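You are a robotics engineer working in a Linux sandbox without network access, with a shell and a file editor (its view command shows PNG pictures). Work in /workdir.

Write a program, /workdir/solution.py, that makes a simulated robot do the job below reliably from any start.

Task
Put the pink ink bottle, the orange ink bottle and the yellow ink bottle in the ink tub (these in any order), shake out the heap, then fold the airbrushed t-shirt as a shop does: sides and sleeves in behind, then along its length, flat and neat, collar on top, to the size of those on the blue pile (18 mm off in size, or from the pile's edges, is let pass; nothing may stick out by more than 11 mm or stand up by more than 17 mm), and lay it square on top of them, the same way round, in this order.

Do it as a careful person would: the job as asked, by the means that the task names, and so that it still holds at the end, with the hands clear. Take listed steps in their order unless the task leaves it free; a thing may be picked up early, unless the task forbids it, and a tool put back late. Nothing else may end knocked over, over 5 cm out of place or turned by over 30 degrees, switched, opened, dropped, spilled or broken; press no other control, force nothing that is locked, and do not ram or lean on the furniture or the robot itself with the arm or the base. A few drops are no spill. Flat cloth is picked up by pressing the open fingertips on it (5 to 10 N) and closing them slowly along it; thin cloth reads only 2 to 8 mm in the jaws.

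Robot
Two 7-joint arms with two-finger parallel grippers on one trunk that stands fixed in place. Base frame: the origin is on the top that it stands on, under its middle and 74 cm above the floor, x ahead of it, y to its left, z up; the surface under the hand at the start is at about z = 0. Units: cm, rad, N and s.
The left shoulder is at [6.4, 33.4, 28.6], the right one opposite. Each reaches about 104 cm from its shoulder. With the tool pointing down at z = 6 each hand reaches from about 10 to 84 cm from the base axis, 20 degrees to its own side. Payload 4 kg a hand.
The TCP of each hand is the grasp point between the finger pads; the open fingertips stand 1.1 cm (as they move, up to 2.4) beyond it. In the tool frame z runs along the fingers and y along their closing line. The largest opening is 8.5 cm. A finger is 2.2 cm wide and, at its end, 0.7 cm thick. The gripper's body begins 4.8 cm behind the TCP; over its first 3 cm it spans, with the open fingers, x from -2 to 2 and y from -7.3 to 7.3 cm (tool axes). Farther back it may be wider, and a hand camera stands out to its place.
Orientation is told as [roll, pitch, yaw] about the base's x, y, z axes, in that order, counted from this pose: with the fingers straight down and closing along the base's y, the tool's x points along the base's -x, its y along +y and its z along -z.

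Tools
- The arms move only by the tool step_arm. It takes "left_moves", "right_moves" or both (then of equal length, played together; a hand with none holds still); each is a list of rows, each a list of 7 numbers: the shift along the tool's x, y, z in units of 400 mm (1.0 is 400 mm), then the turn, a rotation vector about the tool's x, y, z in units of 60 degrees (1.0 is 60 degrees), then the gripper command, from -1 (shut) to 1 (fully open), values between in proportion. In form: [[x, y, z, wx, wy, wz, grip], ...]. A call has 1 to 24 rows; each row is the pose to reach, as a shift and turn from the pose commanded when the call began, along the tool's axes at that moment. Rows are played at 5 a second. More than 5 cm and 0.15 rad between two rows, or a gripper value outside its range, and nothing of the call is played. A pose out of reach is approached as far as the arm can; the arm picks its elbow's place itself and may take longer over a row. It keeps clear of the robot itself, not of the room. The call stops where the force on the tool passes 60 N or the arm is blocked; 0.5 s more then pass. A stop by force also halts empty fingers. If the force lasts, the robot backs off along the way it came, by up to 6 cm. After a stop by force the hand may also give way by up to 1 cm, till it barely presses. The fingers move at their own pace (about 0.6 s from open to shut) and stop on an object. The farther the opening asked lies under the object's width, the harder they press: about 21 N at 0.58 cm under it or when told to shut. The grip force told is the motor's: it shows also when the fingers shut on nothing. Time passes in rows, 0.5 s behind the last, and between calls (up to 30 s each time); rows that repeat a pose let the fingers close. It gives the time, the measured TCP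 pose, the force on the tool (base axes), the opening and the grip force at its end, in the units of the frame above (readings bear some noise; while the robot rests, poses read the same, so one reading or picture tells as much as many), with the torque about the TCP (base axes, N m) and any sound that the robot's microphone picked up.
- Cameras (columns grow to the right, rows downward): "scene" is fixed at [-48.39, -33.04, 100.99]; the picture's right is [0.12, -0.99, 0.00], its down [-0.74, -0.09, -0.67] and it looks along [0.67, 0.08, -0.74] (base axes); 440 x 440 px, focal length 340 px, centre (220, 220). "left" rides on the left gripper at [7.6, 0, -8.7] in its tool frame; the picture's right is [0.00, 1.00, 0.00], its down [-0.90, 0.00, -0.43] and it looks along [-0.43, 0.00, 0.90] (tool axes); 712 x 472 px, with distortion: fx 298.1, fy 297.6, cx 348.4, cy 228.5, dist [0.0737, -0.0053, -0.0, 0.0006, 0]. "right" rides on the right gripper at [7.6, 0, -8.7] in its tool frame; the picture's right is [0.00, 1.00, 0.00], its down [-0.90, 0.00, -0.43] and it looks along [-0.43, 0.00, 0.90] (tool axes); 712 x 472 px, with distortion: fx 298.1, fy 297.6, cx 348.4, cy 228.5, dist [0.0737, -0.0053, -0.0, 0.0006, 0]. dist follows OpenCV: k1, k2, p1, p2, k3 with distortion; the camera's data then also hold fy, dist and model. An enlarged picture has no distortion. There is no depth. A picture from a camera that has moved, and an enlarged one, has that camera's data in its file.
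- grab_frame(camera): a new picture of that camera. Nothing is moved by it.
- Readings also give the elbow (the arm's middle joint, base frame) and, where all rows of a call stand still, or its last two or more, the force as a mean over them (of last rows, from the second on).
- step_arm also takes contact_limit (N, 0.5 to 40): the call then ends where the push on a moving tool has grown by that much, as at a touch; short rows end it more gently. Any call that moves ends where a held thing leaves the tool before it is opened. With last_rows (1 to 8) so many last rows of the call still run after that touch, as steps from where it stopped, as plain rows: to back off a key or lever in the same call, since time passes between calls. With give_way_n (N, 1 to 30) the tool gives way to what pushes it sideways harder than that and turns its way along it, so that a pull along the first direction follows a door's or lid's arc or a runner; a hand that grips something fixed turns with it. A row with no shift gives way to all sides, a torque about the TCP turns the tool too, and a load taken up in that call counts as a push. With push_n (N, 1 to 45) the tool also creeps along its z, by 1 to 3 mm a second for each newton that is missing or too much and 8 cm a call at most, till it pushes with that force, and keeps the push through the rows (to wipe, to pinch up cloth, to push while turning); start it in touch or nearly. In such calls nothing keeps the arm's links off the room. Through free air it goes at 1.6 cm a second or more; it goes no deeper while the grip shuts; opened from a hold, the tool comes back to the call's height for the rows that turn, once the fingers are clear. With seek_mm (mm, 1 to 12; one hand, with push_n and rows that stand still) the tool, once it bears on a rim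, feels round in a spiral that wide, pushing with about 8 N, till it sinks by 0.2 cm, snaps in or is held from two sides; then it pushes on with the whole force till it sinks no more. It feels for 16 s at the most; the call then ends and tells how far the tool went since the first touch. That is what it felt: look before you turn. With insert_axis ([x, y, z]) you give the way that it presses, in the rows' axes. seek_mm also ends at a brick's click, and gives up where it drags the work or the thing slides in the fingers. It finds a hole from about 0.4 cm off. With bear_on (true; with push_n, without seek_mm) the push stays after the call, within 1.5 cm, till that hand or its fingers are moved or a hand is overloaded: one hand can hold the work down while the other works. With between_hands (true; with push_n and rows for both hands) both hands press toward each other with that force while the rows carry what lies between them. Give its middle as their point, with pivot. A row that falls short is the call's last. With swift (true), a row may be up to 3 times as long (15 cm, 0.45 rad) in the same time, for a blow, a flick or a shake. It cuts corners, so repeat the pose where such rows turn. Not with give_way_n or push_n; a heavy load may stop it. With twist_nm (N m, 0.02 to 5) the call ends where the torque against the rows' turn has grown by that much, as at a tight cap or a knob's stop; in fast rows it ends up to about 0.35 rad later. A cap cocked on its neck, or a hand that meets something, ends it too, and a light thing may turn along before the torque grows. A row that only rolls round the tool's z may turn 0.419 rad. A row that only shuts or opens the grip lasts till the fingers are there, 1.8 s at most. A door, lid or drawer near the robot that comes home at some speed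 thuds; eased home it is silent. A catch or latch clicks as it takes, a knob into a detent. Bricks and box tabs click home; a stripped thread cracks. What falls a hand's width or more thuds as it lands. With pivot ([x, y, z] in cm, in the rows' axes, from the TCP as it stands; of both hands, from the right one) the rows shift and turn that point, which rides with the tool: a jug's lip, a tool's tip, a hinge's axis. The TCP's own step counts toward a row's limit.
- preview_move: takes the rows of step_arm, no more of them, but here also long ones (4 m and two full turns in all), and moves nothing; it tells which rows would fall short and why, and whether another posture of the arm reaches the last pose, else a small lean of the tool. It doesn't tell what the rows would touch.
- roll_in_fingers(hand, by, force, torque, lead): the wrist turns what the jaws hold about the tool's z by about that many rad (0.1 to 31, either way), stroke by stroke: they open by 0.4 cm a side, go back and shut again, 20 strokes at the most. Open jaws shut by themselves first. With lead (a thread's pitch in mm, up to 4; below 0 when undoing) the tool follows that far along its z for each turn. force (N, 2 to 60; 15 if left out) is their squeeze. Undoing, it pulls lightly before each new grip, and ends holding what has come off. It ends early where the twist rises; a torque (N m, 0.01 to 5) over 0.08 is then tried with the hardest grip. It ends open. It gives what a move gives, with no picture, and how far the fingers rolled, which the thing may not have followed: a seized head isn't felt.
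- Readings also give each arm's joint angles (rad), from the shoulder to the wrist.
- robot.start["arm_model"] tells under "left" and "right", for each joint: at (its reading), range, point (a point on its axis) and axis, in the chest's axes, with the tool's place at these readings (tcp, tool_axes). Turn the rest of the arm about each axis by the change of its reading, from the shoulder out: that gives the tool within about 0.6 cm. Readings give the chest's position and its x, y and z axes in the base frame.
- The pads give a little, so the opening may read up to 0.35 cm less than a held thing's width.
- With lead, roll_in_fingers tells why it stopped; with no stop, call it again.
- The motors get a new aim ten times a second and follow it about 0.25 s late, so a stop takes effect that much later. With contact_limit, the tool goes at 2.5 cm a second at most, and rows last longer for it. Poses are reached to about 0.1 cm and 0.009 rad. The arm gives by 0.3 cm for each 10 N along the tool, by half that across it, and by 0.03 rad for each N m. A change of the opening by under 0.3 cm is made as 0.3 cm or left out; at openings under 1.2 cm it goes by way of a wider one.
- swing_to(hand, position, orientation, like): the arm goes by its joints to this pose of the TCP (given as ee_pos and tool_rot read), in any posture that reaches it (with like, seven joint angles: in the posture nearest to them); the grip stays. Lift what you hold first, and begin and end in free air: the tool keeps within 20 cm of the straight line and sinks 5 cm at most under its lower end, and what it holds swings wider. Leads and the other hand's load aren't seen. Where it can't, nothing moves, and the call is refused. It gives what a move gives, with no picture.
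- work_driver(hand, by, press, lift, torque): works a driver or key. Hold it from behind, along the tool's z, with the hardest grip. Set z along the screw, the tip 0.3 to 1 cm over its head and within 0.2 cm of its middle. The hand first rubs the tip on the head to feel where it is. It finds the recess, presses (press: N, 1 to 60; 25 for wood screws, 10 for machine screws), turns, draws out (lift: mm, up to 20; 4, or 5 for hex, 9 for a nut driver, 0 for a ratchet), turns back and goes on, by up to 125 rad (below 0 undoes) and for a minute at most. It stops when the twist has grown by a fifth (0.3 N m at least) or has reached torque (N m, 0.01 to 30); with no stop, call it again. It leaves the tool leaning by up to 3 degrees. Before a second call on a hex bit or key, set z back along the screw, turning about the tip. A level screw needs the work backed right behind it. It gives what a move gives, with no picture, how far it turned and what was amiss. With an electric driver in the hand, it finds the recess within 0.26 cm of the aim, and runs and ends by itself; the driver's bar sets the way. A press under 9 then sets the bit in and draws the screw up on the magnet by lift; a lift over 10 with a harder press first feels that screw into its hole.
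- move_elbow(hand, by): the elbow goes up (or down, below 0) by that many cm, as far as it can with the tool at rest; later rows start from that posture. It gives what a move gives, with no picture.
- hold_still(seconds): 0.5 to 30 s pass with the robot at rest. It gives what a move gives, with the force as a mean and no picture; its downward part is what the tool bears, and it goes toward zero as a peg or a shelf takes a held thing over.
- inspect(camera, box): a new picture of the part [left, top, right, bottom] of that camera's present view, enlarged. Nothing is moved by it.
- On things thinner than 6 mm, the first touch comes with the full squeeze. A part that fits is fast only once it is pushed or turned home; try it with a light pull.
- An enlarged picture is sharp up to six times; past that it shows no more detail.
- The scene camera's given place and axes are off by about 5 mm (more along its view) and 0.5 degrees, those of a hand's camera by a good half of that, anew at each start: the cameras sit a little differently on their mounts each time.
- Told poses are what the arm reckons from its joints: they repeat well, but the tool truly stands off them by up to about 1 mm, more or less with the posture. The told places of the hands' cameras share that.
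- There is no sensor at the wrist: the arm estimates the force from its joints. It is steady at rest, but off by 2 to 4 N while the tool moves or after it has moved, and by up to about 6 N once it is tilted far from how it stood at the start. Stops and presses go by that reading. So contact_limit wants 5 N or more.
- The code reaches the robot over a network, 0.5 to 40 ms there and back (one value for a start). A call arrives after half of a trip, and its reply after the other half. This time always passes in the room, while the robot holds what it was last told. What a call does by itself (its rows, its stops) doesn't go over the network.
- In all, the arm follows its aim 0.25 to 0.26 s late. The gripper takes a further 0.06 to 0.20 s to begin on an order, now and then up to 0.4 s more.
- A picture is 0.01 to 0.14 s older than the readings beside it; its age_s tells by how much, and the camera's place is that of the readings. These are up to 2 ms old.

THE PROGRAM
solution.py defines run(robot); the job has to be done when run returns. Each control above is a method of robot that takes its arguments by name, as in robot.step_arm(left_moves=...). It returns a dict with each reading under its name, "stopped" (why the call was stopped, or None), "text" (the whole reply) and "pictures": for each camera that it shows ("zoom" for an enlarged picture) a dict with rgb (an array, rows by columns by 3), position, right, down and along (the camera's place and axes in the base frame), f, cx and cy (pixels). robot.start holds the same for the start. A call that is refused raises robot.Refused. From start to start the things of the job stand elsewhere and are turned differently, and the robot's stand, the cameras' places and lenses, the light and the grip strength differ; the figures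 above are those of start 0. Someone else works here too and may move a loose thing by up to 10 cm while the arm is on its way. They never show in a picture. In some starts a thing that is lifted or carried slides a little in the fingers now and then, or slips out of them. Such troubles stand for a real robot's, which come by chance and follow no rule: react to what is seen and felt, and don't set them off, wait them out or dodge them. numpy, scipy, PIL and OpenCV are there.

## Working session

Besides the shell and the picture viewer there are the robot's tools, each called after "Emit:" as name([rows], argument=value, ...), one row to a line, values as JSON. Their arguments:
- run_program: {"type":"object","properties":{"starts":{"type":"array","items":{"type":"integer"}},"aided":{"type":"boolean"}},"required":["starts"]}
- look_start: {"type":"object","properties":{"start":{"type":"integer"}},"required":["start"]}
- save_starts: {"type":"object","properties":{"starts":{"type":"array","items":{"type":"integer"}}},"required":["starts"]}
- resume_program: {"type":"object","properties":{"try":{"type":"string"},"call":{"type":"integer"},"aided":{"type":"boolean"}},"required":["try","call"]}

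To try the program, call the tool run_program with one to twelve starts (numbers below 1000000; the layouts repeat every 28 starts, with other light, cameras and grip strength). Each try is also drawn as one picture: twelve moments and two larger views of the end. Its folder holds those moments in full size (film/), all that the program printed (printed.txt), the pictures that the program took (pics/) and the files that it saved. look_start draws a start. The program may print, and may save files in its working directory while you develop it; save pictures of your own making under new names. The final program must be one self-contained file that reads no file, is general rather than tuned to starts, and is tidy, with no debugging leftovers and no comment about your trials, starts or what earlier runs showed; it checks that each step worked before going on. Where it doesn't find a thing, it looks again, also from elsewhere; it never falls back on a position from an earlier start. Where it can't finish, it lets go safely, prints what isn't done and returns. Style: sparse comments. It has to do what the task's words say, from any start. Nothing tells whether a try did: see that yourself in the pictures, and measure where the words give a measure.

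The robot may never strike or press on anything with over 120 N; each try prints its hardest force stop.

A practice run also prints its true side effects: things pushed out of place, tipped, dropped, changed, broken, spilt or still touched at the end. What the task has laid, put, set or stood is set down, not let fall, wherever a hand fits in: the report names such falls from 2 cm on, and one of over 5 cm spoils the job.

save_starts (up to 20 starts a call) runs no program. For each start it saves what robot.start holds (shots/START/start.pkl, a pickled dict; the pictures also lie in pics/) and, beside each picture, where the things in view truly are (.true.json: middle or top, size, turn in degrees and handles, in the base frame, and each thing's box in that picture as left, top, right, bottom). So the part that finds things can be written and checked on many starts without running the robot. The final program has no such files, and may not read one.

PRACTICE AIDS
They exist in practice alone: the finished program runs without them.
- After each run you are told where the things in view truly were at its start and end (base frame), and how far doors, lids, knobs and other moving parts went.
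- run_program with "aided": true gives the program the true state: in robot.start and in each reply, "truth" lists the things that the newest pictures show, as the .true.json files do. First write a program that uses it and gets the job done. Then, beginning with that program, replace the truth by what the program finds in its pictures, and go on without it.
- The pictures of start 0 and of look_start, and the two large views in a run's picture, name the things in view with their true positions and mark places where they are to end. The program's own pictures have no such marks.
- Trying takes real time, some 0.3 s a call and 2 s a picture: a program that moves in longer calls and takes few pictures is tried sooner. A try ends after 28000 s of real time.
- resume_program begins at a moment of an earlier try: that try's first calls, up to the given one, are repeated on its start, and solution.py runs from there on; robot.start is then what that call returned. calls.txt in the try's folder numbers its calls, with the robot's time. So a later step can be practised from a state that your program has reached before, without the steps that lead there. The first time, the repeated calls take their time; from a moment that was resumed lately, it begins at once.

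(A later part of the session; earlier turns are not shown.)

```bash
cd /workdir; cat src/p7*.py
```

```text
# ---------------------------------------------------------------- handling cloth

V = dict()


def along_jaws(s, vector):
    """The part of a level vector that lies along the closing line of the fingers."""
    closing = perp(heading(s[3]))
    return closing * (closing @ vector)


def closed_to(s, gap, toward):
    """The state at another opening, with the lower fingertip at its old height and the one on the side 'toward' in place."""
    axes = tool_axes(s)
    shift = (tip_length(s[6]) - tip_length(gap)) * axes[:, 2]
    shift += np.r_[along_jaws(s, toward), -abs(axes[2, 1])] * (s[6] - gap) / 2
    return changed(s, shift, opening=gap)


def best_of(plan, choices):
    """The best of the plans (score first) that can be made, or None."""
    options = []
    for choice in choices:
        try:
            options.append(plan(*choice))
        except Failed as trouble:
            note('unplanned', plan.__name__, choice if len(str(choice)) < 60 else '', trouble)
    return max(options, key=lambda option: option[0], default=None)


class Handler:
    """Looks at the shirt, pinches it, lays it and slides it."""

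    def __init__(self, rig):
        self.rig, self.room = rig, rig.room
        self.heap = self.room.things.pop('heap')
        self.reach = Reach(self.room)
        self.shirt, self.match, self.extra_press = None, None, 0.
        self.prospects, self.good_places = {}, []

    def look(self, near, z=.5):
        self.shirt = see_shirt(self.rig, np.asarray(near), z)
        self.match = self.shirt.match()

    def approach(self, starts):
        """Brings the hands over these states."""
        rig = self.rig
        hovers = {hand: changed(s, (0, 0, 9)) for hand, s in starts.items()}
        for i, hand in enumerate([*starts, *starts]):
            if np.abs(rig.aim[hand] - hovers[hand]).max() > .6:
                rig.travel(hand, hovers[hand], gap=-.4 if i else 1.)
                rig.settle(hand, 3.5)
        if max(np.abs(rig.aim[hand] - hovers[hand]).max() for hand in starts) > 1:
            raise Failed('the arms are in each other\'s way')

    def check_unmoved(self, hand):
        """Makes sure that the hand's camera shows the shirt as it was last seen."""
        grid = Grid([self.rig.aim[hand][:2]], 8, .4)
        view = self.rig.view(hand)
        view.hiders = np.vstack([view.hiders, [[*changed(self.rig.aim[hand], (0, 0, z))[:3], 3.5] for z in (0, 3)]])
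        mosaic = Mosaic(grid, [view], self.shirt.z + .3, [thing for thing in self.room.things.values() if thing.height < 12])
        depth = self.shirt.depth(grid.xy)
        clear = mosaic.seen & (np.abs(depth) > 1 + self.shirt.z) & (self.room.bench.distance(grid.xy) < -1)
        if grid.area(clear & np.where(depth > 0, mosaic(View.bench) > .5, mosaic(View.shirt_blue) > .7)) > 10:
            raise Missed('the shirt has been moved')

    def pinch(self, starts, toward=(0., 0.), feel=False, press=0.):
        """Presses the fingertips on the cloth and closes them along it; the finger on the side 'toward' stays put."""
        rig, press = self.rig, .25 + self.extra_press + press
        self.check_unmoved(next(iter(starts)))
        opening = next(iter(starts.values()))[6]
        if rig.play(rig.script(*starts).to({hand: changed(s, (0, 0, 1.2)) for hand, s in starts.items()}, 3.5)):
            raise Failed('something is in the way of the fingers')
        if feel:
            rig.play(rig.script(*starts).wait(4), push_n=7)
            starts = {hand: changed(s, z=max(s[2], rig.aim[hand][2] - .15)) for hand, s in starts.items()}
        script = rig.script(*starts).to({hand: changed(s, (0, 0, -press)) for hand, s in starts.items()}, .5).wait(1)
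        for gap in [*np.linspace(opening, 1.5, max(int(opening - .5), 2))[1:], 0.]:
            script.to({hand: changed(closed_to(s, gap, toward), (0, 0, -press)) for hand, s in starts.items()})
        rig.play(script.wait(2))
        rig.play(rig.script(*starts).by((0, 0, 1.25 + press)))
        if min(rig.width(hand) for hand in starts) < .12:
            self.extra_press = min(self.extra_press + .15, .45)
            self.release(starts, -np.asarray(toward), 3.)
            raise Missed('the pinch missed')
        self.extra_press = 0.

    def release(self, hands, onward, stroke):
        """Opens the hands; with a direction, the rear finger stays put and then strokes the held edge over."""
        script, onward = self.rig.script(*hands), np.asarray(onward)
        for _ in range(2):
            script.to({hand: closed_to(s, s[6] + V.get('open_by', 2.2), -onward) for hand, s in script.last.items()})
        keys = {hand: [s, changed(s, (*stroke * onward, .2)), changed(s, (*stroke * onward, 4.2)),
                       changed(s, (*stroke * onward, 8.7), opening=OPEN)] for hand, s in script.last.items()}
        keys = with_leans(self.room, keys, (0,), {hand: s[4:6] for hand, s in script.last.items()})
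        script.wait(1).to({hand: k[1] for hand, k in keys.items()}, 1.)
        self.rig.play(script.to({hand: k[2:] for hand, k in keys.items()}))

    def stretch(self, lay, span):
        """Draws the hands apart till the cloth between them is taut, to that span at the most."""
        rig = self.rig
        now = {hand: rig.aim[hand] for hand in lay.starts}
        least = norm(np.subtract(*now.values())[:2])
        for width in np.arange(span, least + 1, -2.):
            wide = spread_to(now, width)
            if min(rig.margin(subdivide(keys)).min() for keys in
                   ({hand: [now[hand], wide[hand]] for hand in now}, lay.descent_keys(self.room, wide))) > -.3:
                if rig.play(rig.script(*now).to(wide, .5), contact_limit=5):
                    taut = {hand: rig.aim[hand] for hand in now}
                    rig.play(rig.script(*now).to(spread_to(taut, norm(np.subtract(*taut.values())[:2]) - 1.)))
                return

    def shake(self, hands):
        script = self.rig.script(*hands)
        for _ in range(2):
            script.by((0, 0, -9), step=14).wait(1).by((0, 0, 9), step=14).wait(1)
        if self.rig.margin(script, alone=len(hands) == 1).min() > -.3:
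            self.rig.play(script, swift=True)

    def clear_way(self, hand, rows, drop):
        """Takes the idle arm out of the way of a hand's rows and of the cloth that hangs from it."""
        cloth = np.concatenate([changed(rows[::3], (0, 0, -share * drop))[:, :3] for share in (.3, .6, .9)])
        self.rig.make_room(OTHER[hand], rows, cloth)
        if self.rig.margin({hand: rows}).min() < -.5:
            raise Failed('the arms are in each other\'s way')

    def take(self, lay, **how):
        self.approach(lay.starts)
        if len(lay.starts) == 1:
            self.clear_way(*next(iter(lay.rows.items())), lay.drop)
        self.pinch(lay.starts, **how)

    def lay_down(self, lay, shake=False, span=None):
        rig, hands = self.rig, list(lay.starts)
        rig.glide(rig.script(*hands).to({hand: keys[1:] for hand, keys in lay.carry.items()}))
        if span:
            self.stretch(lay, span)
        if shake:
            self.shake(hands)
        note('hang', self)
        keys = lay.descent_keys(self.room, {hand: rig.aim[hand] for hand in hands})
        rig.glide(rig.script(*hands).to({hand: k[1:-1] for hand, k in keys.items()}))
        self.release(hands, heading(lay.frame[2]) * (lay.stroke > 0), lay.stroke)

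    def slide(self, keys, push, check):
        """Presses the open fingertips on a thing and takes it along, as far as the arms can."""
        rig, starts = self.rig, {hand: k[0] for hand, k in keys.items()}
        self.approach(starts)
        if len(keys) == 1:
            self.clear_way(*next(iter(keys.items())), 0.)
        check(next(iter(keys)))
        rig.play(rig.script(*keys).to({hand: changed(s, (0, 0, 1.8)) for hand, s in starts.items()}).to(starts, .6))
        rig.play(rig.script(*keys).wait(8), push_n=push)
        keys = {hand: changed(k, z=rig.aim[hand][2] - .03 * push) for hand, k in keys.items()}
        rig.skim(rig.script(*keys).to(keys, 1.8, .11), ('pile',))
        rig.play(rig.script(*keys).by((0, 0, 9), opening=OPEN))

    def slid_to(self, frame, keys):
        """Where a slide has taken the thing that lay in this frame."""
        hand, k = next(iter(keys.items()))
        start, now = k[0, [0, 1, 3]], self.rig.aim[hand][[0, 1, 3]]
        return shifted(now, to_local(start, frame), frame[2] - start[2])


# ---------------------------------------------------------------- shaking the shirt out

LONGEST_CHORD = 55.
LINE = np.array([[x, side * y, give] for x, y, give in ((2, 3, 0), (-12, 7, 0), (-25, 10, 1), (-38, 11, 1), (-50, 9, 1), (-56, 3, 2))
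                 for side in (-1, 0, 1)], float)
EDGES = [('side', ('hem', 1), ('shoulder', 1)), ('side', ('shoulder', -1), ('hem', -1)),
         ('sleeve', ('hem', 1), ('sleeve', 1)), ('sleeve', ('sleeve', -1), ('hem', -1)),
         ('hem', ('hem', -1), ('hem', 1)), ('collar', ('shoulder', 1), ('shoulder', -1))]
EDGE_WORTH = {'side': 8., 'sleeve': 0., 'hem': -1., 'collar': 3.}


def lay_frame(a, b):
    """The frame, in the pattern's, of a lay that holds these two points of it."""
    return np.array([*(a + b) / 2, angle(a - b) - np.pi / 2])


def footprint_of(frame, give):
    """The part of the pattern that trails behind such a frame; the sleeves may lie less freely by the give."""
    points = np.vstack([PATTERN.outline[::6], HALF_SHIRT, HALF_SHIRT * [1, -1], product([10, 25, 40], [-8, 0, 8])])
    local = to_local(frame, points)
    return np.column_stack([np.minimum(local[:, 0], 1.), local[:, 1], np.where(np.abs(points[:, 1]) > 18, give, 0.)])


def fold_line(side):
    return np.array([[2., 10.8 * side], [43.6, 10.8 * side]])


class Shaker(Handler):
    """Opens the heap: hangs it from a corner, then from two far corners, then by the ends of an edge."""

    def look_behind(self, lay, footprint):
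        self.look(to_world(lay.frame, np.vstack([footprint[:, :2], footprint[:, :2] * [1, -1]]) * 1.05 + [2, 0]))

    def homeward(self, frames, ease):
        """The ease, less for frames far from where the shirt can be folded."""
        distance = norm(to_world(frames, [-15., 0.])[:, None] - self.good_places).min(1)
        return np.minimum(ease, 5) - .05 * np.maximum(distance - 35, 0)

    def corner_at(self, point, within):
        """The corner of the outline that stands for a corner of the pattern."""
        place = to_world(self.match.frame, point)
        tip = min(self.shirt.tips(), key=lambda tip: norm(tip[0] - place) + 15 * tip[2], default=None)
        if tip is None or norm(tip[0] - place) > within:
            raise Failed('that corner does not show')
        return tip

    def corner_holds(self, tips):
        points = [point + 2 * inward for point, inward, _ in tips]
        if min(self.room.free(point) for point in points) < .5:
            return []
        return grips(self.room, points, [angle(inward) + np.pi / 2 for _, inward, _ in tips], .8, 4.)

    def plan_line(self, holds, drop=58.):
        def later(frames, _):
            return self.homeward(frames, self.reach.of_pair(frames, [[0, 0], [8 - drop, 0]]))

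        return plan_lay(self.rig, self.reach, holds, drop, LINE * [drop / 58, 1, 1], later)

    def line_lay(self, tips):
        """Hangs the shirt from one of these corners, shakes it and draws it out in a line."""
        for tip in tips:
            try:
                lay = self.plan_line(self.corner_holds([tip]), 58. if self.shirt.area > 400 else 52.)
            except Failed:
                continue
            self.take(lay, feel=self.shirt.area < 620)
            self.lay_down(lay, shake=True)
            self.look_behind(lay, LINE)
            return [lay.frame[:2]]
        raise Failed('no corner of the shirt can be taken')

    def plan_chord(self, *tips):
        slack = norm(tips[0][0] - tips[1][0]) - 3
        span = min(slack + 6, LONGEST_CHORD)
        drop, half = 38. if span > 48 else 46., span / 2 + 2
        half_print = ((1, half, 0), (1, half / 2, 0), (-.3 * drop, .8 * half, 1), (-.6 * drop, 17, 1), (-.9 * drop, 9, 3))
        footprint = np.array([[x, side * y, give] for x, y, give in half_print for side in (-1, 0, 1)])

        def later(frames, _):
            ease = [self.reach.of_pair(frames, [[0, side * half], [-32, -side * 6]]) for side in (-1, 1)]
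            return self.homeward(frames, np.mean(ease, 0))

        lay = plan_lay(self.rig, self.reach, self.corner_holds(tips), drop, footprint, later, span, (1, -1))
        return lay.score, 'chord', lay, footprint, min(slack + 16, LONGEST_CHORD)

    def landmark(self, name, side):
        """Where the outline shows a hem corner, a sleeve's tip or a shoulder, and the pattern's point that is held there."""
        match = self.match
        if name != 'shoulder':
            corner, inset = (HEM_CORNER, [1.4, -1.4]) if name == 'hem' else (SLEEVE_TIP, [-.2, -2.])
            return self.corner_at(corner * [1, side], 12.), (corner + inset) * [1, side]
        inward = heading(match.frame[2] - side * 2.85)
        edge = self.shirt.edge(to_world(match.frame, SHOULDER_SEAM * [1, side]) + 4 * inward, -inward, 7.)
        if edge is None or match.near([46, 11 * side], 5) < .5:
            raise Failed('that shoulder does not show')
        return (edge, inward, .5), (SHOULDER_SEAM + [-2., -.6]) * [1, side]

    def plan_edge(self, history, kind, *ends):
        """A lay by the two ends of one of the shirt's edges, that ends with the print up if it can."""
        tips, held = zip(*(self.landmark(*end) for end in ends))
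        fit = [self.match.near(point, 7) for point in held]
        if kind == 'hem' and min(fit) < .45:
            raise Failed('the hem does not show')
        frame, span = lay_frame(*held), norm(held[0] - held[1])
        footprint, upward = footprint_of(frame, 4.), 1 if self.match.print_seen > 2 else -1

        def later(frames, mirror):
            options = []
            for hand, side in itertools.product(HANDS, (1, -1)):
                ease = self.reach.of_pair(frames, to_local(frame, fold_line(-side)) * [1, mirror],
                                          mirror * (np.pi / 2 - frame[2]), hands=[hand])
                further = mirror != upward or side not in (ends[0][1], ends[1][1])
                options.append(np.minimum(ease, np.minimum(self.prospects[hand, side * mirror], 5) - 5 * further))
            return self.homeward(frames, np.maximum(np.max(options, 0), -6))

        lay = plan_lay(self.rig, self.reach, self.corner_holds(tips), -footprint[:, 0].min(), footprint, later, span, (1, -1), neat=True)
        if lay.score < -18:
            raise Failed('there is no room for that')
        return lay.score + 5 * sum(fit) + EDGE_WORTH[kind] - 8 * history[-3:].count(kind), kind, lay, footprint, span + .5

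    def plan_spread(self, held, history):
        """The two-handed lay that opens the shirt further, or None; held is where the hands last let go."""
        tips = self.shirt.tips()
        if not history or 'line' not in history[-6:] and len(history) >= 6 or not tips:
            return None
        if self.match.score > 56:
            plan = best_of(self.plan_edge, [(history, *edge) for edge in EDGES])
            if plan:
                return plan
        near, pairs = [min(tips, key=lambda tip: norm(tip[0] - end) + 15 * tip[2]) for end in held], []
        if len(held) == 2 and self.shirt.area > 650 and history[-3:] != ['chord'] * 3:
            across = perp(unit(held[0] - held[1]))
            apex = max(tips, key=lambda tip: abs((tip[0] - held[0]) @ across) - 20 * tip[2])
            if abs((apex[0] - held[0]) @ across) > 16:
                pairs = [(tip, apex) for tip in near if norm(tip[0] - apex[0]) > 24]
        if len(held) == 1:
            far = max(tips, key=lambda tip: norm(tip[0] - held[0]) - 25 * tip[2])
            pairs = [(near[0], far)] if norm(far[0] - near[0][0]) > 43 else []
        return best_of(self.plan_chord, pairs[-1:]) or best_of(self.plan_chord, pairs[:-1])

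    def open_further(self, held, history):
        """Does one lay; returns where the hands let go."""
        plan = self.plan_spread(held, history)
        if plan is None:
            tips = self.shirt.tips()
            if len(held) == 1:
                tips.sort(key=lambda tip: 25 * tip[2] - norm(tip[0] - held[0]))
            else:
                tips.sort(key=lambda tip: tip[2] + .2 * np.random.random())
            kind, held = 'line', self.line_lay(tips)
        else:
            _, kind, lay, footprint, span = plan
            note('lay', kind, lay.score, lay.frame, lay.way[0], span, lay.starts)
            self.take(lay)
            self.lay_down(lay, shake=True, span=span)
            held = [self.rig.aim[hand][:2].copy() for hand in lay.starts]
            self.look_behind(lay, footprint)
        history.append(kind)
        note('did', kind)
        return held

    def free_hands(self):
        """After a mishap: lays down what is still held and opens the hands; returns where the shirt may be."""
        rig = self.rig
        holding = [hand for hand in HANDS if rig.aim[hand][6] < 1 and rig.width(hand) > .12]
        near = [self.shirt.outline[::6]] + [rig.aim[hand][:2] + 15 * heading(np.arange(6)) for hand in HANDS if rig.aim[hand][6] < 1]
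        for hand in HANDS:
            if hand not in holding and (rig.aim[hand][6] < OPEN or rig.aim[hand][2] < 10):
                rig.let_go(hand)
        if len(holding) == 2 and rig.aim['left'][2] > 12:
            rig.let_go(holding.pop(), rig.aim['right'][2])
        if len(holding) == 1 and rig.aim[holding[0]][2] > 12:
            try:
                lay = self.plan_line([(0., {holding[0]: rig.aim[holding[0]]})])
                self.clear_way(holding[0], lay.rows[holding[0]], lay.drop)
                self.lay_down(lay)
                near, holding = [to_world(lay.frame, LINE[:, :2])], []
            except Failed:
                pass
        for hand in holding:
            rig.let_go(hand)
        return np.vstack(near)
```

```bash
cd /workdir; head -c 29000 src/p8*.py
```

```text
# ---------------------------------------------------------------- folding

LENGTH = HALF_SHIRT[:, 0].max()
STROKE = 3.
CREASE_FRAME, CREASE_DROP = lay_frame(*fold_line(1)), 38.
CREASE_FOOTPRINT = footprint_of(CREASE_FRAME, 0.)


class Folder(Shaker):
    """Folds the open shirt face down into a packet, and turns that over onto the pile."""

    def __init__(self, rig):
        super().__init__(rig)
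        self.pile_hand = max(HANDS, key=lambda hand: self.reach.of(hand, self.room.things['pile'].corners()).min())
        self.home = self.reach.kept_free = self.see_pile()
        self.width = self.home.size[1] + V.get('width', -.9)
        self.plan_ahead()

    def plan_ahead(self):
        """Chooses where the pile is to stand for the last lay, by how well everything before that can be done."""
        plans = []
        for score, *work in self.work_places()[:5]:
            plans.append((score + min(self.work_back(*work), 5), work))
            note('work place', plans[-1][0], score, work[0].frame, work[1])
            if plans[-1][0] > score + 3:
                break
        score, best = max(plans, key=lambda plan: plan[0], default=(-99, None))
        if score < -40:
            raise GiveUp('there is no room to fold the shirt and lay it on the pile')
        if best != work:
            self.work_back(*best)

    def work_back(self, work, hand_order):
        """Finds the routes for the packet and the strip, and rates the first folds; returns the score of the best."""
        self.work, self.hand_order = work, hand_order
        packet, strip = (Block([0, 0, 0], [length, self.width], 3.) for length in (LENGTH / 2, LENGTH))
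        self.packet_routes = self.routes(packet, [[0, 0]], self.rate_packet_places, self.plan_onto_pile)
        self.strip_routes = self.routes(strip, [[-16, 0], [16, 0]], self.rate_strip_places, self.plan_length_fold)
        return self.rate_first_folds() + 2 * min(4 - self.packet_routes.cost[:-1].min(), 0)

    def routes(self, block, spots, rate, plan):
        frames, fit = places(self.reach, at_height(block.rim(), 0.))
        ease = rate(frames) + np.minimum(fit - 2, 0)
        plans = {i: best_of(plan, [(block.at(frames[i]), False)]) for i in distinct(frames, ease, 24, 11.)}
        goals = [(frames[i], min(plan[0], ease[i] + 3)) for i, plan in plans.items() if plan]
        note('goals', [(goal.round(1).tolist(), float(round(score, 1))) for goal, score in goals])
        return Routes(self.reach, frames, fit, spots, goals)

    def bring(self, block, routes, plan):
        """Slides the folded shirt until the next step is easy; returns it and the plan for that step."""
        for moves in range(7):
            here = best_of(plan, [[block]])
            note('bring', plan.__name__, block.frame, here and here[0], routes.entry(block.frame, 200)[0])
            if here and here[0] > min(1., routes.entry(block.frame, 200)[0] - 1) - moves:
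                return block, here[1:]
            note('tick')
            try:
                keys = routes.leg(block.frame)
                note('leg', {hand: k[-1] for hand, k in keys.items()}, {hand: k[0] for hand, k in keys.items()})
                self.slide(keys, 7.5, self.check_unmoved)
                frame = self.slid_to(block.frame, keys)
            except Missed:
                frame = block.frame
            except Failed:
                if here:
                    return block, here[1:]
                raise
            block = self.see_folded(frame, LENGTH if block.size[0] > .7 * LENGTH else LENGTH / 2)
        raise Failed('the shirt could not be slid into reach')

    # ---- the sides

    def rate_creased(self, frames, side):
        """How well the other side could be folded in, and the rest done, after a lay by a fold line to these frames."""
        shirts = shifted(frames, to_local(CREASE_FRAME, [0, -1.5]) * [1, side], -side * CREASE_FRAME[2])
        ease = self.reach.of_pair(shirts, np.array([[1.8, -16], [35.7, -25]]) * [1, side], np.pi / 2,
                                  np.array([[1.8, -4], [35.7, 6]]) * [1, side])
        return np.minimum(ease, self.strip_routes.entry(shifted(shirts, [LENGTH / 2, 0]))[0] + 4)

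    def rate_first_folds(self):
        """Notes the ease of the best first fold for each hand at the hem and each side, and the good ones' places."""
        scores, good = {(hand, side): -40. for hand in HANDS for side in (1, -1)}, []
        for side in (1, -1):
            for hands, _, frames, _, score in lay_places(self.reach, (HANDS, HANDS[::-1]), CREASE_DROP, CREASE_FOOTPRINT,
                                               self.rate_creased, 41.6, side, 1.5, True):
                scores[hands[0], side] = max(scores[hands[0], side], score.max())
                good.append(at_height(frames[score.argmax()], score.max()))
        note('first folds', {k: round(v, 1) for k, v in scores.items()})
        best = max(scores.values())
        self.prospects = {key: 6 + .6 * (score - best) for key, score in scores.items()}
        self.good_places = [xy for *xy, score in good if score > best - 5]
        return best

    def plan_crease(self, holds, side):
        """A lay by the two ends of a fold line, to where the other side can be folded in."""
        span = norm(np.subtract(*holds[0][1].values())[:2]) if holds else 0.
        return plan_lay(self.rig, self.reach, holds, CREASE_DROP, CREASE_FOOTPRINT, self.rate_creased, span, (side,), 1.5, True)

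    def plan_first_fold(self, side, least):
        match = self.match
        if not (match.score > 88 and match.print_seen > 12 and self.shirt.area > .8 * PATTERN.area and match.flat_side(side)):
            raise Failed('the shirt is not open yet')
        along, line = heading(match.frame[2]), to_world(match.frame, fold_line(side))
        points = [self.edge(line[0] + 5 * along, -along) + 2 * along, self.edge(line[1] - 5 * along, along) - 2.4 * along]
        hands = [hand for hand in HANDS if self.prospects[hand, -side] > least]
        lay = self.plan_crease(grips(self.room, points, [match.frame[2] + np.pi / 2] * 2, .2, 4., hands), -side)
        return lay.score + 8 * match.near(SLEEVE_TIP * [1, side], 9), lay

    def shake_out(self, history):
        """Opens the shirt till it can be folded; returns the plan for the first fold."""
        held = []
        for count in range(24):
            plan = history and best_of(self.plan_first_fold, [(side, min(0, 14 - 2 * count)) for side in (1, -1)])
            if plan:
                return plan[1]
            note('tick')
            try:
                held = self.open_further(held, history)
            except Failed as trouble:
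                print('Looking at the shirt again:', trouble)
                self.look(self.free_hands())
                held = held if isinstance(trouble, Missed) else []
                history += [] if isinstance(trouble, Missed) else ['mishap']
        raise GiveUp('the shirt could not be shaken out')

    def edge(self, start, direction):
        point = self.shirt.edge(start, direction, 20)
        if point is None:
            raise Failed('the shirt is out of shape')
        return point

    def edge_line(self, frame, side, length):
        """The straight line y = a x + b, in the frame, along the shirt's long edge on that side."""
        edge = [self.shirt.edge(to_world(frame, [x, 0.]), side * perp(heading(frame[2])), 20) for x in np.arange(3, length - 5, 1.)]
        edge = [point for point in edge if point is not None]
        if len(edge) < 8:
            raise Failed('the shirt is out of shape')
        return np.polyfit(*to_local(frame, edge).T, 1)

    def edge_holds(self, edges, inward, opening, slack=.25, thick=0., hands=HANDS):
        """Holds with one finger on the bench beside each of these edge points, and the other on the cloth."""
        points = [edge + (opening / 2 - .7) * inward for edge in edges]
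        return grips(self.room, points, [angle(inward)] * 2, slack, opening, hands, thick)

    def lay_creased(self, lay, **how):
        """Hangs the shirt from a fold line and lays it face down, that side and sleeve on its back."""
        note('crease lay', lay.score, lay.frame, lay.way[0], lay.starts)
        self.take(lay, **how)
        self.lay_down(lay, shake=True)
        self.look_behind(lay, CREASE_FOOTPRINT)

    def creased_side(self):
        """The side that has been folded in, the line along its crease, and whether the rest lies flat."""
        match = self.match
        if match.score < 68 or match.print_seen > 12:
            raise Failed('the first fold went wrong')
        side = min((1, -1), key=lambda side: match.near([16, 17.4 * side], 8))
        slope, offset = self.edge_line(match.frame, side, LENGTH)
        off = side * (offset + slope * np.array([2., 44.])) - self.width / 2
        note('crease', side, off, match.flat_side(-side), match.near([48, 0], 7), match.near([0, 0], 9), match.stray)
        if np.abs(off).max() > 2.6:
            raise Failed('the first fold is crooked')
        flat = match.flat_side(-side) and match.near([48, 0], 7) > .55 and match.near([0, 0], 9) > .6 and match.stray < 10
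        return side, np.array([*to_world(match.frame, [0, offset]), match.frame[2] + np.arctan(slope)]), flat

    def lay_again(self, side, crease):
        """Hangs the shirt from the ends of its crease and lays it anew."""
        outward = side * perp(heading(crease[2]))
        edges = [self.edge(to_world(crease, [x, -5 * side]), outward) for x in (2.2, 43.)]
        self.lay_creased(self.plan_crease(self.edge_holds(edges, -outward, 4., thick=.2), side), toward=-outward)

    def plan_turn_over(self, holds, crease, inward, peak, rests):
        """The score, holds and keys that carry an edge over a crease (a point on it, and the way across it)."""
        options, turns = [], np.linspace(0, np.pi, 7)[1:]
        for score, starts in holds:
            keys = {}
            for (hand, s), rest in zip(starts.items(), rests):
                shut = changed(closed_to(s, 0., inward), (0, 0, 1.3))
                radius = (crease - tips_of(shut)) @ inward
                keys[hand] = k = np.repeat(shut[None], len(turns) + 2, 0)
                k[1:, :2] += np.r_[radius * (1 - np.cos(turns)), 2 * radius + STROKE + 2][:, None] * inward
                k[1:, 2] = tip_length(0.) + rest + np.r_[peak * max(radius, 4.) * np.sin(turns), .3]
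            keys = with_leans(self.room, keys, (0,))
            margin = self.rig.margin(subdivide(keys)).min()
            if margin > -.3:
                options.append((score + 2 * min(margin - 2, 0), starts, keys, inward))
        if not options:
            raise Failed('the hands cannot make that fold')
        return max(options, key=lambda option: option[0])

    def turn_over(self, starts, keys, inward):
        note('turn over', starts, {hand: k[-2] for hand, k in keys.items()})
        self.approach(starts)
        self.pinch(starts, inward)
        self.rig.glide(self.rig.script(*starts).to({hand: k[1:-1] for hand, k in keys.items()}, 2.7))
        self.release(starts, inward, STROKE)

    def plan_side_fold(self, side, crease):
        along, inward = heading(crease[2]), side * perp(heading(crease[2]))
        hem = self.edge(to_world(self.match.frame, [6, -side * 13]), -along)
        tip = self.corner_at(SLEEVE_TIP * [1, -side], 8.)[0]
        edges = [self.edge(point, -inward) for point in (hem + 1.8 * along, tip - 1.3 * along + 5 * inward)]
        return self.plan_turn_over(self.edge_holds(edges, inward, 3.6), crease[:2] - (self.width + .3) * inward, inward, .7, (1.1, 2.3))

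    def fold_sides(self, lay):
        """Folds both sides and sleeves in behind; returns the strip."""
        self.lay_creased(lay)
        for tries in range(4, -1, -1):
            side, crease, flat = self.creased_side()
            plan = flat and best_of(self.plan_side_fold, [(side, crease)])
            note('tick')
            try:
                if plan and (plan[0] > -2 or tries < 3):
                    self.turn_over(*plan[1:])
                    return self.see_folded(shifted(crease, [LENGTH / 2, -side * self.width / 2]), LENGTH)
                if tries:
                    self.lay_again(side, crease)
            except Missed as trouble:
                print('Looking at the shirt again:', trouble)
                self.look(self.free_hands())
        raise Failed('the sides could not be folded in')

    def see_folded(self, frame, length):
        """Finds the strip or the packet that lies about there, as a block that points to its collar."""
        packet = length < .7 * LENGTH
        self.look(to_world(frame, product(np.array([-1, 0, 1]) * (length / 2 + 4), [-14, 14])), 1.5 if packet else .8)
        box = block_round(self.shirt.outline, 0.)
        frame = np.array([*box.xy, frame[2] + wrap(4 * (box.frame[2] - frame[2])) / 4])
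        frame = shifted(frame, [-length / 2, 0])
        sides = np.array([self.edge_line(frame, side, length) for side in (1, -1)])
        slope, offset = sides.mean(0)
        frame = shifted(frame, [0, offset], np.arctan(slope))
        local = to_local(frame, self.shirt.outline)
        inner = local[np.abs(local[:, 1]) < 8, 0]
        foot, collar = np.median(inner[inner < length / 2]), np.percentile(inner[inner > length / 2], 85)
        block = Block(shifted(frame, [(foot + collar) / 2, 0]), [collar - foot, (sides[0] - sides[1]) @ [length / 2, 1]], 3.)
        note('measured', self, block, block.frame, block.size, 'taper', (sides[0] - sides[1])[0] * length, 'out', block.distance(self.shirt.outline).max())
        error = block.size - (self.home.size if packet else [LENGTH, self.width])
        if np.abs(error).max() > 2.4 or block.distance(self.shirt.outline).max() > 1.6:
            raise Failed('the fold is not neat')
        return block

    # ---- the length

    def end_edges(self, block, end, y, seen):
        """The two points of the block's hem (-1) or collar (1) end at that distance from its middle line, +y first."""
        if not seen:
            return to_world(block.frame, product([end * block.size[0] / 2], [y, -y]))
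        return [self.edge(to_world(block.frame, [end * (block.size[0] / 2 - 8), side * y]), end * heading(block.frame[2]))
                for side in (1, -1)]

    def rate_strip_places(self, frames):
        ease = self.reach.of_pair(frames, [[-23, 8.5], [-23, -8.5]], 0., [[26, 8.5], [26, -8.5]])
        return np.minimum(ease, self.packet_routes.entry(shifted(frames, [LENGTH / 4, 0]))[0] + 6)

    def plan_length_fold(self, strip, seen=True):
        along, edges = heading(strip.frame[2]), self.end_edges(strip, -1, strip.size[1] / 2 - 2.3, seen)
        crease = to_world(strip.frame, [-V.get('len_loop', .9), 0])
        return self.plan_turn_over(self.edge_holds(edges, along, 4., thick=.3), crease, along, .6, (1.6, 1.6))

    def fold_length(self, strip):
        """Turns the hem over onto the shoulders; returns the packet."""
        for _ in range(4):
            strip, plan = self.bring(strip, self.strip_routes, self.plan_length_fold)
            try:
                self.turn_over(*plan)
                return self.see_folded(shifted(strip.frame, [LENGTH / 4, 0]), LENGTH / 2)
            except Missed as trouble:
                print('Looking at the shirt again:', trouble)
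                self.free_hands()
                strip = self.see_folded(strip.frame, LENGTH)
        raise Failed('the shirt could not be folded along its length')

    # ---- onto the pile

    def view_pile(self):
        pile = self.room.things['pile']
        hands = [self.pile_hand] if self.reach.of(OTHER[self.pile_hand], pile.xy) < 3 else HANDS
        return self.rig.look(at_height(to_world(pile.frame, 15 * product([-1, 0, 1], [-1, 0, 1])), pile.height), hands)

    def see_pile(self, height=PILE_HEIGHT):
        views = []
        for _ in range(3):
            old, views = self.room.things['pile'], [self.view_pile()]
            pile, match = find_pile(views, old.xy, height)
            note('pile', self, pile, match, views)
            if match > .4:
                self.room.things['pile'] = pile
                if norm(pile.xy - old.xy) < 4:
                    pile.views = views
                    return pile
            else:
                self.rig.survey(views, .55)
                found = Room(self.room.bench, self.room.walls)
                find_things(found, views)
                self.room.things['pile'] = found.things.get('pile', old)
        raise GiveUp('the pile is not in sight')

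    def stacking_lay(self, starts, pile, drop, turn):
        """The lay that stands a hanging packet's fold on the pile's far edge and draws it over, taut."""
        back, turns = V.get('top_back', 2.), np.array([.3, .6, .9, 1.2, 1.42])
        way = np.column_stack([(drop + back) * (np.sin(turns) - 1), 3.2 + (drop - .5) * np.cos(turns)])
        way = np.vstack([[-drop - back, drop + 5], [-drop - back, drop + 2.8], way, [0, V.get('top_z', 3.8)]]) + [0, pile.height - .2]
        frame = shifted(pile.frame, [drop - pile.size[0] / 2 + V.get('top_shift', 0.), 0])
        return Lay(starts, frame, turn, drop + 2.4, way, V.get('tilt', .3), V.get('top_stroke', 4.))

    def rate_work_place(self, goal, score):
        pile, options = self.room.things['pile'], []
        if norm(goal.xy - pile.xy) > 0:
            score += .5 * min(self.plan_pile_slide(pile, goal.frame)[0] - 3, 0) + .5 * self.plan_pushes(goal, [*pile.xy, goal.frame[2]])[0]
        lay = self.stacking_lay({}, goal, 19., 0.)
        self.room.things['pile'] = goal
        for hands in (HANDS, HANDS[::-1]):
            ready = {}
            for hand, side in zip(hands, (1, -1)):
                xy = to_world(lay.frame, [lay.way[0, 0], 8 * side])
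                yaw = azimuth(hand, xy) + wrap(goal.frame[2] + side * np.pi / 2 - azimuth(hand, xy))
                ready[hand] = state(xy, lay.way[0, 1], yaw, opening=0.)[None]
            ready = {hand: k[0] for hand, k in with_leans(self.room, ready, ()).items()}
            options.append((score + lay.rate_descent(self.rig, lay.descent_keys(self.room, ready)), goal, hands))
        self.room.things['pile'] = pile
        return max(options, key=lambda option: option[0])

    def work_places(self):
        """Where the pile could stand for both hands to reach over it: (score, pile, the hands at its +y and -y)."""
        pile = self.room.things['pile']
        frames = np.vstack([pile.frame] + [at_height(self.reach.spots, pile.frame[2] + turn) for turn in (-.3, -.15, 0, .15, .3)])
        distance = norm(frames[:, :2] - pile.xy)
        fit = self.room.free(to_world(frames[:, None], pile.rim()), ignore=('pile',)).min(1)
        score = np.minimum(fit - 4, 0) - 99 * (fit < 2) - .04 * distance - 3 * np.abs(frames[:, 2] - pile.frame[2]) - 1.5
        score[0] = 0.
        ease = np.minimum(self.reach.of_pair(frames, [[-14, 8], [-14, -8]], None, [[12, 8], [12, -8]]), 5)
        for i in np.flatnonzero(score + ease > -10)[1:]:
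            gaps = self.pile_gaps(pile, frames[i])[1]
            score[i] -= 99 * (gaps.min() < min(gaps[0], 1.5))
        plans = [best_of(self.rate_work_place, [(pile.at(frames[i]), score[i])]) for i in [0, *distinct(frames, score + ease, 20, 6.)]]
        return sorted((plan for plan in plans if plan and plan[0] > -40), key=lambda plan: -plan[0])

    def pile_gaps(self, pile, goal):
        """The frames of the pile on its straight way to a goal, and the room round it in each."""
        frames = np.linspace(pile.frame, [*goal[:2], pile.frame[2] + wrap(goal[2] - pile.frame[2])], 7)
        return frames, self.room.free(to_world(frames[:, None], pile.rim()), ignore=('pile',)).min(1)

    def plan_pile_slide(self, pile, goal):
        frames, gaps = self.pile_gaps(pile, goal)
        score, keys = plan_slide(self.room, frames, [[0, 0]], pile.height + .4, ('pile',))
        if gaps.min() < min(gaps[0], 1.5) or score < -20:
            raise Failed('the pile cannot be slid there')
        return score, keys

    def plan_push(self, pile, shift):
        """The score and the keys of the hand that best pushes the pile that far by the foot of one of its sides."""
        way, gaps = unit(shift), self.pile_gaps(pile, pile.frame + [*shift, 0])[1]
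        if gaps.min() < min(gaps[[0, -1]].min(), 1.) - .3 or gaps[-1] < -3:
            return -99., None
        face = pile.xy - way * (np.abs(to_local([0, 0, pile.frame[2]], way)) @ pile.size / 2 + 1)
        tips, tip, options = np.linspace(face - 2.5 * way, face + shift, 6), tip_length(OPEN), []
        flip, tilt = product([0, np.pi], [.12, .25, .4, .55, .7]).T[..., None]
        ignore = [name for name in self.room.things if name.startswith(('pile', 'rag'))]
        for hand in HANDS:
            yaw = azimuth(hand, tips[3]) + wrap(angle(way) + flip - azimuth(hand, tips[3]))
            keys = state(tips - tip * np.sin(tilt)[..., None] * way, .7 + tip * np.cos(tilt) + .9 * np.sin(tilt), yaw, tilt[..., None] * way)
            margin = self.room.margin(hand, np.hstack([keys, changed(keys[:, [0, -1]], (0, 0, 9))]), ignore=ignore).min(1)
            margin = np.minimum(margin, self.room.margin(hand, keys[:, 0], ignore=('pile',)) + 3)
            score = np.minimum(margin - 3, 0) - 99 * (margin < 0) - 4 * np.abs(tilt[:, 0] - .4)
            options.append((score.max(), {hand: keys[score.argmax()]}))
        return max(options, key=lambda option: option[0])

    def plan_pushes(self, pile, goal):
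        """The best way back by pushes along the goal's axes: its score, and the shift and keys of its first push."""
        parts = np.diag(-to_local(goal, pile.xy)) @ np.array([heading(goal[2]), perp(heading(goal[2]))])
        for shares in (product([1], [1]), product([.7, .4], [1]), product([.7, .4], [.7, .4])):
            options = []
            for (one, two), (a, b) in itertools.product((parts, parts[::-1]), shares):
                legs = [leg for leg in (a * one, b * two, (1 - a) * one, (1 - b) * two) if norm(leg) > 1.4]
                plans = [self.plan_push(pile.at(pile.frame + [*sum(legs[:i], np.zeros(2)), 0]), leg) for i, leg in enumerate(legs)]
                if legs and min(score for score, _ in plans) > -40:
                    options.append((min(score for score, _ in plans) - .5 * len(legs) + .01 * norm(legs[-1]), legs[0], plans[0][1]))
            if options:
                return max(options, key=lambda option: option[0])
        raise Failed('the pile cannot be pushed back')

    def rate_packet_places(self, frames):
        """How well a packet could be taken by its collar edge from there, to be laid on the pile."""
        ease = self.reach.of_pair(frames, [[10, 8], [10, -8]], 0., hands=self.hand_order[1:])
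        turn = np.abs(wrap(frames[:, 2] + np.pi - self.work.frame[2]))
        ease = np.min([ease, self.off_lane(frames), 2 * self.reach.free(to_world(frames, [13.5, 0]))], 0)
        return np.minimum(ease, 5) - 5 * np.maximum(turn - 1.6, 0) - .5 * turn - .02 * norm(frames[:, :2] - self.work.xy)

    def off_lane(self, frames):
        """How far packets in these frames lie from the pile's way to the work place."""
        lane = Lump(np.vstack([self.home.corners(), self.work.corners()]), 0.)
        return lane.distance(to_world(frames[..., None, :], self.home.rim())).min(-1)

    def plan_onto_pile(self, packet, seen=True, pile=None):
        """A lay by both shoulders, all layers, that turns the packet over onto the pile at the work place."""
        if pile is None and self.off_lane(packet.frame) < 1:
            raise Failed('the shirt lies in the way of the pile')
        along, y, opening = heading(packet.frame[2]), packet.size[1] / 2 - V.get('top_y', 2.8), V.get('top_opening', 5.6)
        edges = self.end_edges(packet, 1, y, seen)
        drop = to_local(packet.frame, edges)[:, 0].mean() + packet.size[0] / 2 - opening + .7
        options, old, pile = [], self.room.things['pile'], pile or self.work
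        self.room.things['pile'] = pile
        for score, starts in self.edge_holds(edges, -along, opening, .3, V.get('top_step', 1.8), self.hand_order[1:]):
            ends = {hand: to_world(pile.frame, [0, side * y]) for hand, side in zip(starts, (-1, 1))}
            lay = self.stacking_lay(starts, pile, drop, turn_between(starts, ends))
            options.append((score + lay.work_out(self.rig), lay))
        self.room.things['pile'] = old
        if not options or max(score for score, _ in options) < -40:
            raise Failed('the shirt cannot be brought to the pile')
        return max(options, key=lambda option: option[0])

    def check_pile_unmoved(self, hand):
        pile = self.room.things['pile']
        view, rim = self.rig.view(hand), at_height(to_world(pile.frame, .6 * pile.rim()), pile.height)
        if (view.sees(rim) & (view.sample(view.bench(), rim) > .5)).any():
            raise Missed('the pile has been moved')

    def bring_pile(self):
        """Draws the pile to the work place by its top."""
        pile, at_home = self.see_pile(), norm(self.room.things['pile'].xy - self.home.xy) < 12
        for _ in range(5):
            self.home = pile if at_home else self.home
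            if norm(pile.xy - self.work.xy) < 2.5:
                break
            try:
                keys = self.plan_pile_slide(pile, self.work.frame)[1]
                self.slide(keys, 12., self.check_pile_unmoved)
                self.room.things['pile'], at_home = pile.at(self.slid_to(pile.frame, keys)), False
            except Missed as trouble:
                print('Looking at the pile again:', trouble)
            pile = self.see_pile()
        return pile

    def return_pile(self, height):
        """Pushes the pile back to where it stood."""
        goal = np.array([*self.home.xy, self.work.frame[2]])
        for _ in range(8):
            pile = self.see_pile(height)
            if np.abs(to_local(goal, pile.xy)).max() < 1.8:
                return
            _, shift, keys = self.plan_pushes(pile, goal)
            (hand, rows), = keys.items()
            note('push', shift, hand, rows[0])
            self.approach({hand: rows[0]})
            self.clear_way(hand, rows, 0.)
            self.rig.skim(self.rig.script(hand).to({hand: changed(rows[0], (0, 0, 2))}).to(keys, 1.6), ('pile',))
            self.room.things['pile'] = pile.at(pile.frame + [*shift + self.rig.aim[hand][:2] - rows[-1, :2], 0])
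            self.rig.play(self.rig.script(hand).by(-2.5 * unit(shift)).by((0, 0, 10)))
        raise GiveUp('the pile is not back in its place')

    def stack(self, packet):
        """Turns the packet over onto the pile."""
        if norm(self.see_pile().xy - self.home.xy) > 2:
            self.home = self.reach.kept_free = self.room.things['pile']
            self.plan_ahead()
        packet, _ = self.bring(packet, self.packet_routes, self.plan_onto_pile)
        note('checkpoint staged', packet.frame)
        pile = self.bring_pile()
        note('checkpoint pile brought', pile.frame, packet.frame, self.home.frame, self.hand_order)
        for _ in range(3):
            score, lay = self.plan_onto_pile(packet, True, pile)
            note('onto', score, lay.frame, lay.turn, lay.drop, lay.starts)
            try:
                self.take(lay, toward=-heading(packet.frame[2]), press=V.get('top_press', .3))
                self.lay_down(lay)
                self.room.things['pile'] = Block(pile.frame, pile.size, pile.height + 3.5)
                return pile
            except Missed as trouble:
                print('Looking at the shirt again:', trouble)
                self.free_hands()
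                packet = self.see_folded(packet.frame, LENGTH / 2)
        raise Failed('the folded shirt could not be picked up')
```

```bash
cd /workdir; tail -c +29001 src/p8*.py
```

```text
(no output)
```

Emit:
resume_program(try="018_start24", call=243, aided=true)

```text
start 24: the program ran to its end; ended at 902 s after 160 calls; force stops 0; side effects: ts pile was pushed out of place; picture: runs/023_start24/film.png
truly, at the start (base frame, cm): pink ink bottle middle [28.6, -13.3, 5.0], turned 35.0 degrees; ink tub inside top [13.2, -17.6, 0.4], turned 52.0 degrees; orange ink bottle middle [25.0, -8.2, 5.0], turned 24.0 degrees; yellow ink bottle middle [16.5, -1.3, 5.0], turned 59.0 degrees; airbrushed t-shirt middle [42.4, 62.4, 3.2], its own corners (two of the hem, then the upper outer ends) [[43.8, 68.4, 0.2], [41.0, 61.3, 0.1], [32.4, 57.2, 0.8], [35.9, 66.1, 1.3]], the middle of its top edge [31.6, 56.9, 0.4], 19% lying open; folded t-shirt middle [66.2, 34.1, 3.1], turned 56.0 degrees; folded t-shirt middle [64.5, 34.0, 1.0], turned 54.0 degrees
truly, at the end (base frame, cm): pink ink bottle middle [17.4, -16.5, 5.4], turned 23.0 degrees; orange ink bottle middle [11.6, -16.0, 5.4], turned 50.0 degrees; yellow ink bottle middle [13.3, -21.6, 5.4], turned 96.0 degrees; airbrushed t-shirt middle [66.7, 28.4, 5.9], its own corners (two of the hem, then the upper outer ends) [[50.7, 26.7, 6.5], [55.3, 37.2, 5.5], [65.7, 28.2, 6.8], [68.1, 28.1, 6.2]], the middle of its top edge [67.6, 37.1, 6.9], 31% lying open; polishing cloth middle [-10.1, 17.1, 2.0], its own corners [[-9.4, 18.0, 0.1], [-19.7, 14.0, 0.1], [-17.3, 13.1, 3.8], [5.5, 20.0, 0.1]], 29% lying open
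error GiveUp('the pile is not in sight')
```

```bash
cd /workdir; ls runs/023_start24; cat dev/show.py; grep -h '^##' runs/023_start24/log*.txt | cut -c1-330 | tail -50
```

```text
calls.txt
film
film.png
log.txt
pics
printed.txt
solution.py
v01.pkl
v03.pkl
v05.pkl
v06.pkl
v08.pkl
v09.pkl
v10.pkl
v12.pkl
v13.pkl
v14.pkl
x01_pile.png
x02.pkl
x02_look.png
x03_folded.png
x04.pkl
x04_look.png
x05_folded.png
x06_pile.png
x07.pkl
x07_look.png
x08_folded.png
x09_pile.png
x10_pile.png
x11_hang.png
x12_pile.png
x13_pile.png
x14_pile.png
import sys,glob,cv2,numpy as np
d=sys.argv[1]; H=int(sys.argv[2]) if len(sys.argv)>2 else 400; skip=sys.argv[3].split(',') if len(sys.argv)>3 else ['look']
fs=[f for f in sorted(glob.glob(f'/workdir/runs/{d}/x*.png')) if not any(k in f for k in skip)]
rows=[[]]; W=1700
for f in fs:
    i=cv2.imread(f); i=cv2.resize(i,(int(i.shape[1]*H/i.shape[0]),H),interpolation=cv2.INTER_AREA); cv2.putText(i,f.split('/')[-1][1:-4],(2,H-6),0,.5,(0,255,255),1)
    if sum(x.shape[1] for x in rows[-1])+i.shape[1]>W: rows.append([])
    rows[-1].append(i)
rows=[np.hstack(r) for r in rows]; w=max(r.shape[1] for r in rows)
cv2.imwrite('/tmp/a.png',np.vstack([np.pad(r,((0,0),(0,w-r.shape[1]),(0,0))) for r in rows]))
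## PILE 2 [65.86 34.49  2.51] [23.42 21.15] 0.81 [([66.2, 34.1, 3.1], 56.0, [21.5, 24.4, 2.1]), ([64.5, 34.0, 1.0], 54.0, [21.5, 24.4, 2.1])]
## R=42 call 2 unplanned rate_work_place  the pile cannot be pushed back
## R=59 call 2 unplanned plan_onto_pile (<<run_path>.Block object at 0x7f55ab42a190>, False) the shirt cannot be brought to the pile
## R=64 call 2 goals [([41.0, 4.8, 5.8], 2.5), ([31.1, 31.6, 5.8], 1.5), ([29.7, 10.4, 5.8], 2.6), ([24.0, 21.7, 5.8], 2.6), ([36.7, 9.0, 5.3], 2.5), ([29.7, -0.9, 5.8], 2.5), ([29.7, 18.9, 5.3], 2.5), ([29.7, 24.6, 6.4], 2.5), ([39.6, -2.3, 5.3], 0.0), ([38.1, 1.9, 6.4], 2.3), ([31.1, 11.8, 6.4], -0.1), ([25.4, 6.2, 5.3], 1.0),
## R=67 call 2 unplanned plan_length_fold (<<run_path>.Block object at 0x7f55ab42a4a0>, False) the hands cannot make that fold
## R=67 call 2 unplanned plan_length_fold (<<run_path>.Block object at 0x7f55ab42a4a0>, False) the hands cannot make that fold
## R=67 call 2 unplanned plan_length_fold (<<run_path>.Block object at 0x7f55ab42a4a0>, False) the hands cannot make that fold
## R=70 call 2 unplanned plan_length_fold (<<run_path>.Block object at 0x7f55ab42a4a0>, False) the hands cannot make that fold
## R=72 call 2 unplanned plan_length_fold (<<run_path>.Block object at 0x7f55ab42a4a0>, False) the hands cannot make that fold
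## R=72 call 2 unplanned plan_length_fold (<<run_path>.Block object at 0x7f55ab42a4a0>, False) the hands cannot make that fold
## R=72 call 2 unplanned plan_length_fold (<<run_path>.Block object at 0x7f55ab42a4a0>, False) the hands cannot make that fold
## R=72 call 2 unplanned plan_length_fold (<<run_path>.Block object at 0x7f55ab42a4a0>, False) the hands cannot make that fold
## R=72 call 2 goals [([43.8, 1.9, 6.9], 3.3), ([29.7, 18.9, 1.5], 4.1), ([35.3, 7.6, 5.5], 0.7), ([43.8, 18.9, 5.7], -0.0), ([43.8, 18.9, 2.7], 4.2), ([33.9, 11.8, 1.0], -1.0), ([38.1, 10.4, 6.4], -8.7), ([36.7, 9.0, 2.4], 2.0), ([43.8, 4.8, 1.1], 1.8), ([41.0, 16.1, 1.7], 1.4), ([38.1, 10.4, 3.2], 0.8), ([32.5, 27.4, 2.0], -0.
## R=74 call 2 first folds {('left', 1): np.float64(4.1), ('left', -1): np.float64(7.6), ('right', 1): np.float64(4.2), ('right', -1): np.float64(4.7)}
## R=74 call 2 work place 0.7259931496916048 -4.274006850308395 [62.19 25.97  2.66] ('right', 'left')
## LOOK 2 call 7 R=109 area 1054 score 59 print 0 frame [22.32 -9.23  0.62] {'own_corners': [[29.2, -19.9, 1.3], [23.9, -9.2, 0.9], [59.0, 4.5, 2.6], [55.1, 7.0, 1.3]], 'neck': [65.4, 11.3, 0.2], 'lies_open': 0.57, 'top_z': 2.8, 'size': None}
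## MEASURED 7 [45.9  -0.57  0.6 ] [48.29 22.18] taper 0.633710801393732 out 0.6149333039010898 true None 2.8
## R=110 call 7 bring plan_length_fold [45.9  -0.57  0.6 ] 2.6922565727597023 1.9187181277772742
## R=110 call 7 turn over {'left': array([21.36, -6.71,  2.41, -1.22,  0.07,  0.03,  4.  ]), 'right': array([ 31.77, -21.37,   2.52,  -0.72,  -0.06,   0.16,   4.  ])} {'left': array([57.06, 18.29,  4.  , -1.22,  0.21, -0.33,  0.  ]), 'right': array([66.51,  3.53,  4.  , -0.72,  0.13,  0.08,  0.  ])}
## LOOK 4 call 22 R=217 area 521 score 44 print 0 frame [53.69 18.18 -0.94] {'own_corners': [[67.8, 8.0, 1.0], [61.0, 16.4, 1.0], [59.2, 4.7, 2.0], [55.2, 7.1, 1.3]], 'neck': [65.3, 11.3, 0.2], 'lies_open': 0.3, 'top_z': 3.3, 'size': None}
## MEASURED 22 [55.83  5.84  0.64] [23.52 22.66] taper -1.0579656862745046 out 0.5269597690409196 true None 3.3
## CP packet 22 [55.83  5.84  0.64]
## PILE 24 [65.87 34.51  2.51] [23.49 21.15] 0.82 [([66.2, 34.1, 3.1], 56.0, [21.5, 24.4, 2.1]), ([64.5, 34.0, 1.0], 54.0, [21.5, 24.4, 2.1])]
## R=220 call 24 unplanned plan_onto_pile [<<run_path>.Block object at 0x7f55ab42a430>] the shirt lies in the way of the pile
## R=220 call 24 bring plan_onto_pile [55.83  5.84  0.64] None 0.9455367919996613
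## R=221 call 24 leg {'left': array([35.32,  7.59,  2.48, -1.72, -0.  , -0.  ,  8.  ])} {'left': array([55.83,  5.84,  2.48,  0.4 ,  0.  ,  0.  ,  8.  ])}
## LOOK 7 call 40 R=348 area 530 score 44 print 0 frame [26.89 17.86 -1.34] {'own_corners': [[33.5, -4.4, 0.9], [43.4, -1.4, 1.0], [33.3, 4.9, 1.6], [36.8, 7.1, 1.3]], 'neck': [37.2, -3.5, 0.2], 'lies_open': 0.29, 'top_z': 3.9, 'size': None}
## MEASURED 40 [35.56  7.54 -1.29] [24.2  22.87] taper 0.4814338235294203 out 0.49740313265677116 true None 3.9
## R=349 call 40 bring plan_onto_pile [35.56  7.54 -1.29] 3.696149989176494 1.900087093694363
## R=349 call 40 checkpoint staged [35.56  7.54 -1.29]
## PILE 43 [65.93 34.52  2.51] [23.46 21.18] 0.82 [([66.2, 34.1, 3.1], 56.0, [21.5, 24.4, 2.1]), ([64.5, 34.0, 1.0], 54.0, [21.5, 24.4, 2.1])]
## PILE 52 [62.75 27.74  2.63] [23.56 21.09] 0.78 [([62.7, 27.0, 3.1], 64.0, [21.5, 24.4, 2.1]), ([61.7, 28.5, 1.0], 60.0, [21.5, 24.4, 2.1])]
## R=385 call 52 checkpoint pile brought [62.75 27.74  2.63] [35.56  7.54 -1.29] [65.93 34.52  2.51] ('right', 'left')
## R=385 call 52 onto 3.696149989176494 [56.64 31.18  2.63] 0.8136342346730765 21.197734393800236 {'left': array([46.88, -0.05,  3.03,  0.28, -0.16,  0.29,  5.6 ]), 'right': array([29.79, -4.31,  2.97, -0.02,  0.01,  0.32,  5.6 ])}
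## CP laid 68
## PILE 71 [61.67 28.5   1.22] [22.34 22.16] 0.0 [([62.7, 27.0, 3.1], 64.0, [21.5, 24.4, 2.1]), ([61.7, 28.5, 1.0], 60.0, [21.5, 24.4, 2.1])]
## PLACED top 10.7 size None corners [ -5.71 -13.67  10.88 -13.81   9.85   9.69  -9.67  10.57] own [-5.5   9.66  5.95  8.99  1.12 -3.88  1.86 -6.17 10.13 -2.57] [6.5, 5.5, 6.8, 6.2, 6.9]
## PILE 101 [61.62 28.55  1.22] [22.31 22.1 ] 0.0 []
## PLACED top 10.7 size None corners [ -5.79 -13.71  10.8  -13.91   9.85   9.59  -9.67  10.53] own [-5.5   9.61  5.94  8.91  1.07 -3.95  1.81 -6.24 10.08 -2.67] [6.5, 5.5, 6.8, 6.2, 6.9]
## PILE 133 [61.64 28.56  1.21] [22.28 22.08] 0.0 []
## PLACED top 10.7 size None corners [ -5.7  -13.74  10.88 -13.82   9.76   9.68  -9.76  10.48] own [-5.59  9.59  5.86  8.97  1.09 -3.93  1.83 -6.21 10.09 -2.59] [6.5, 5.5, 6.8, 6.2, 6.9]
```

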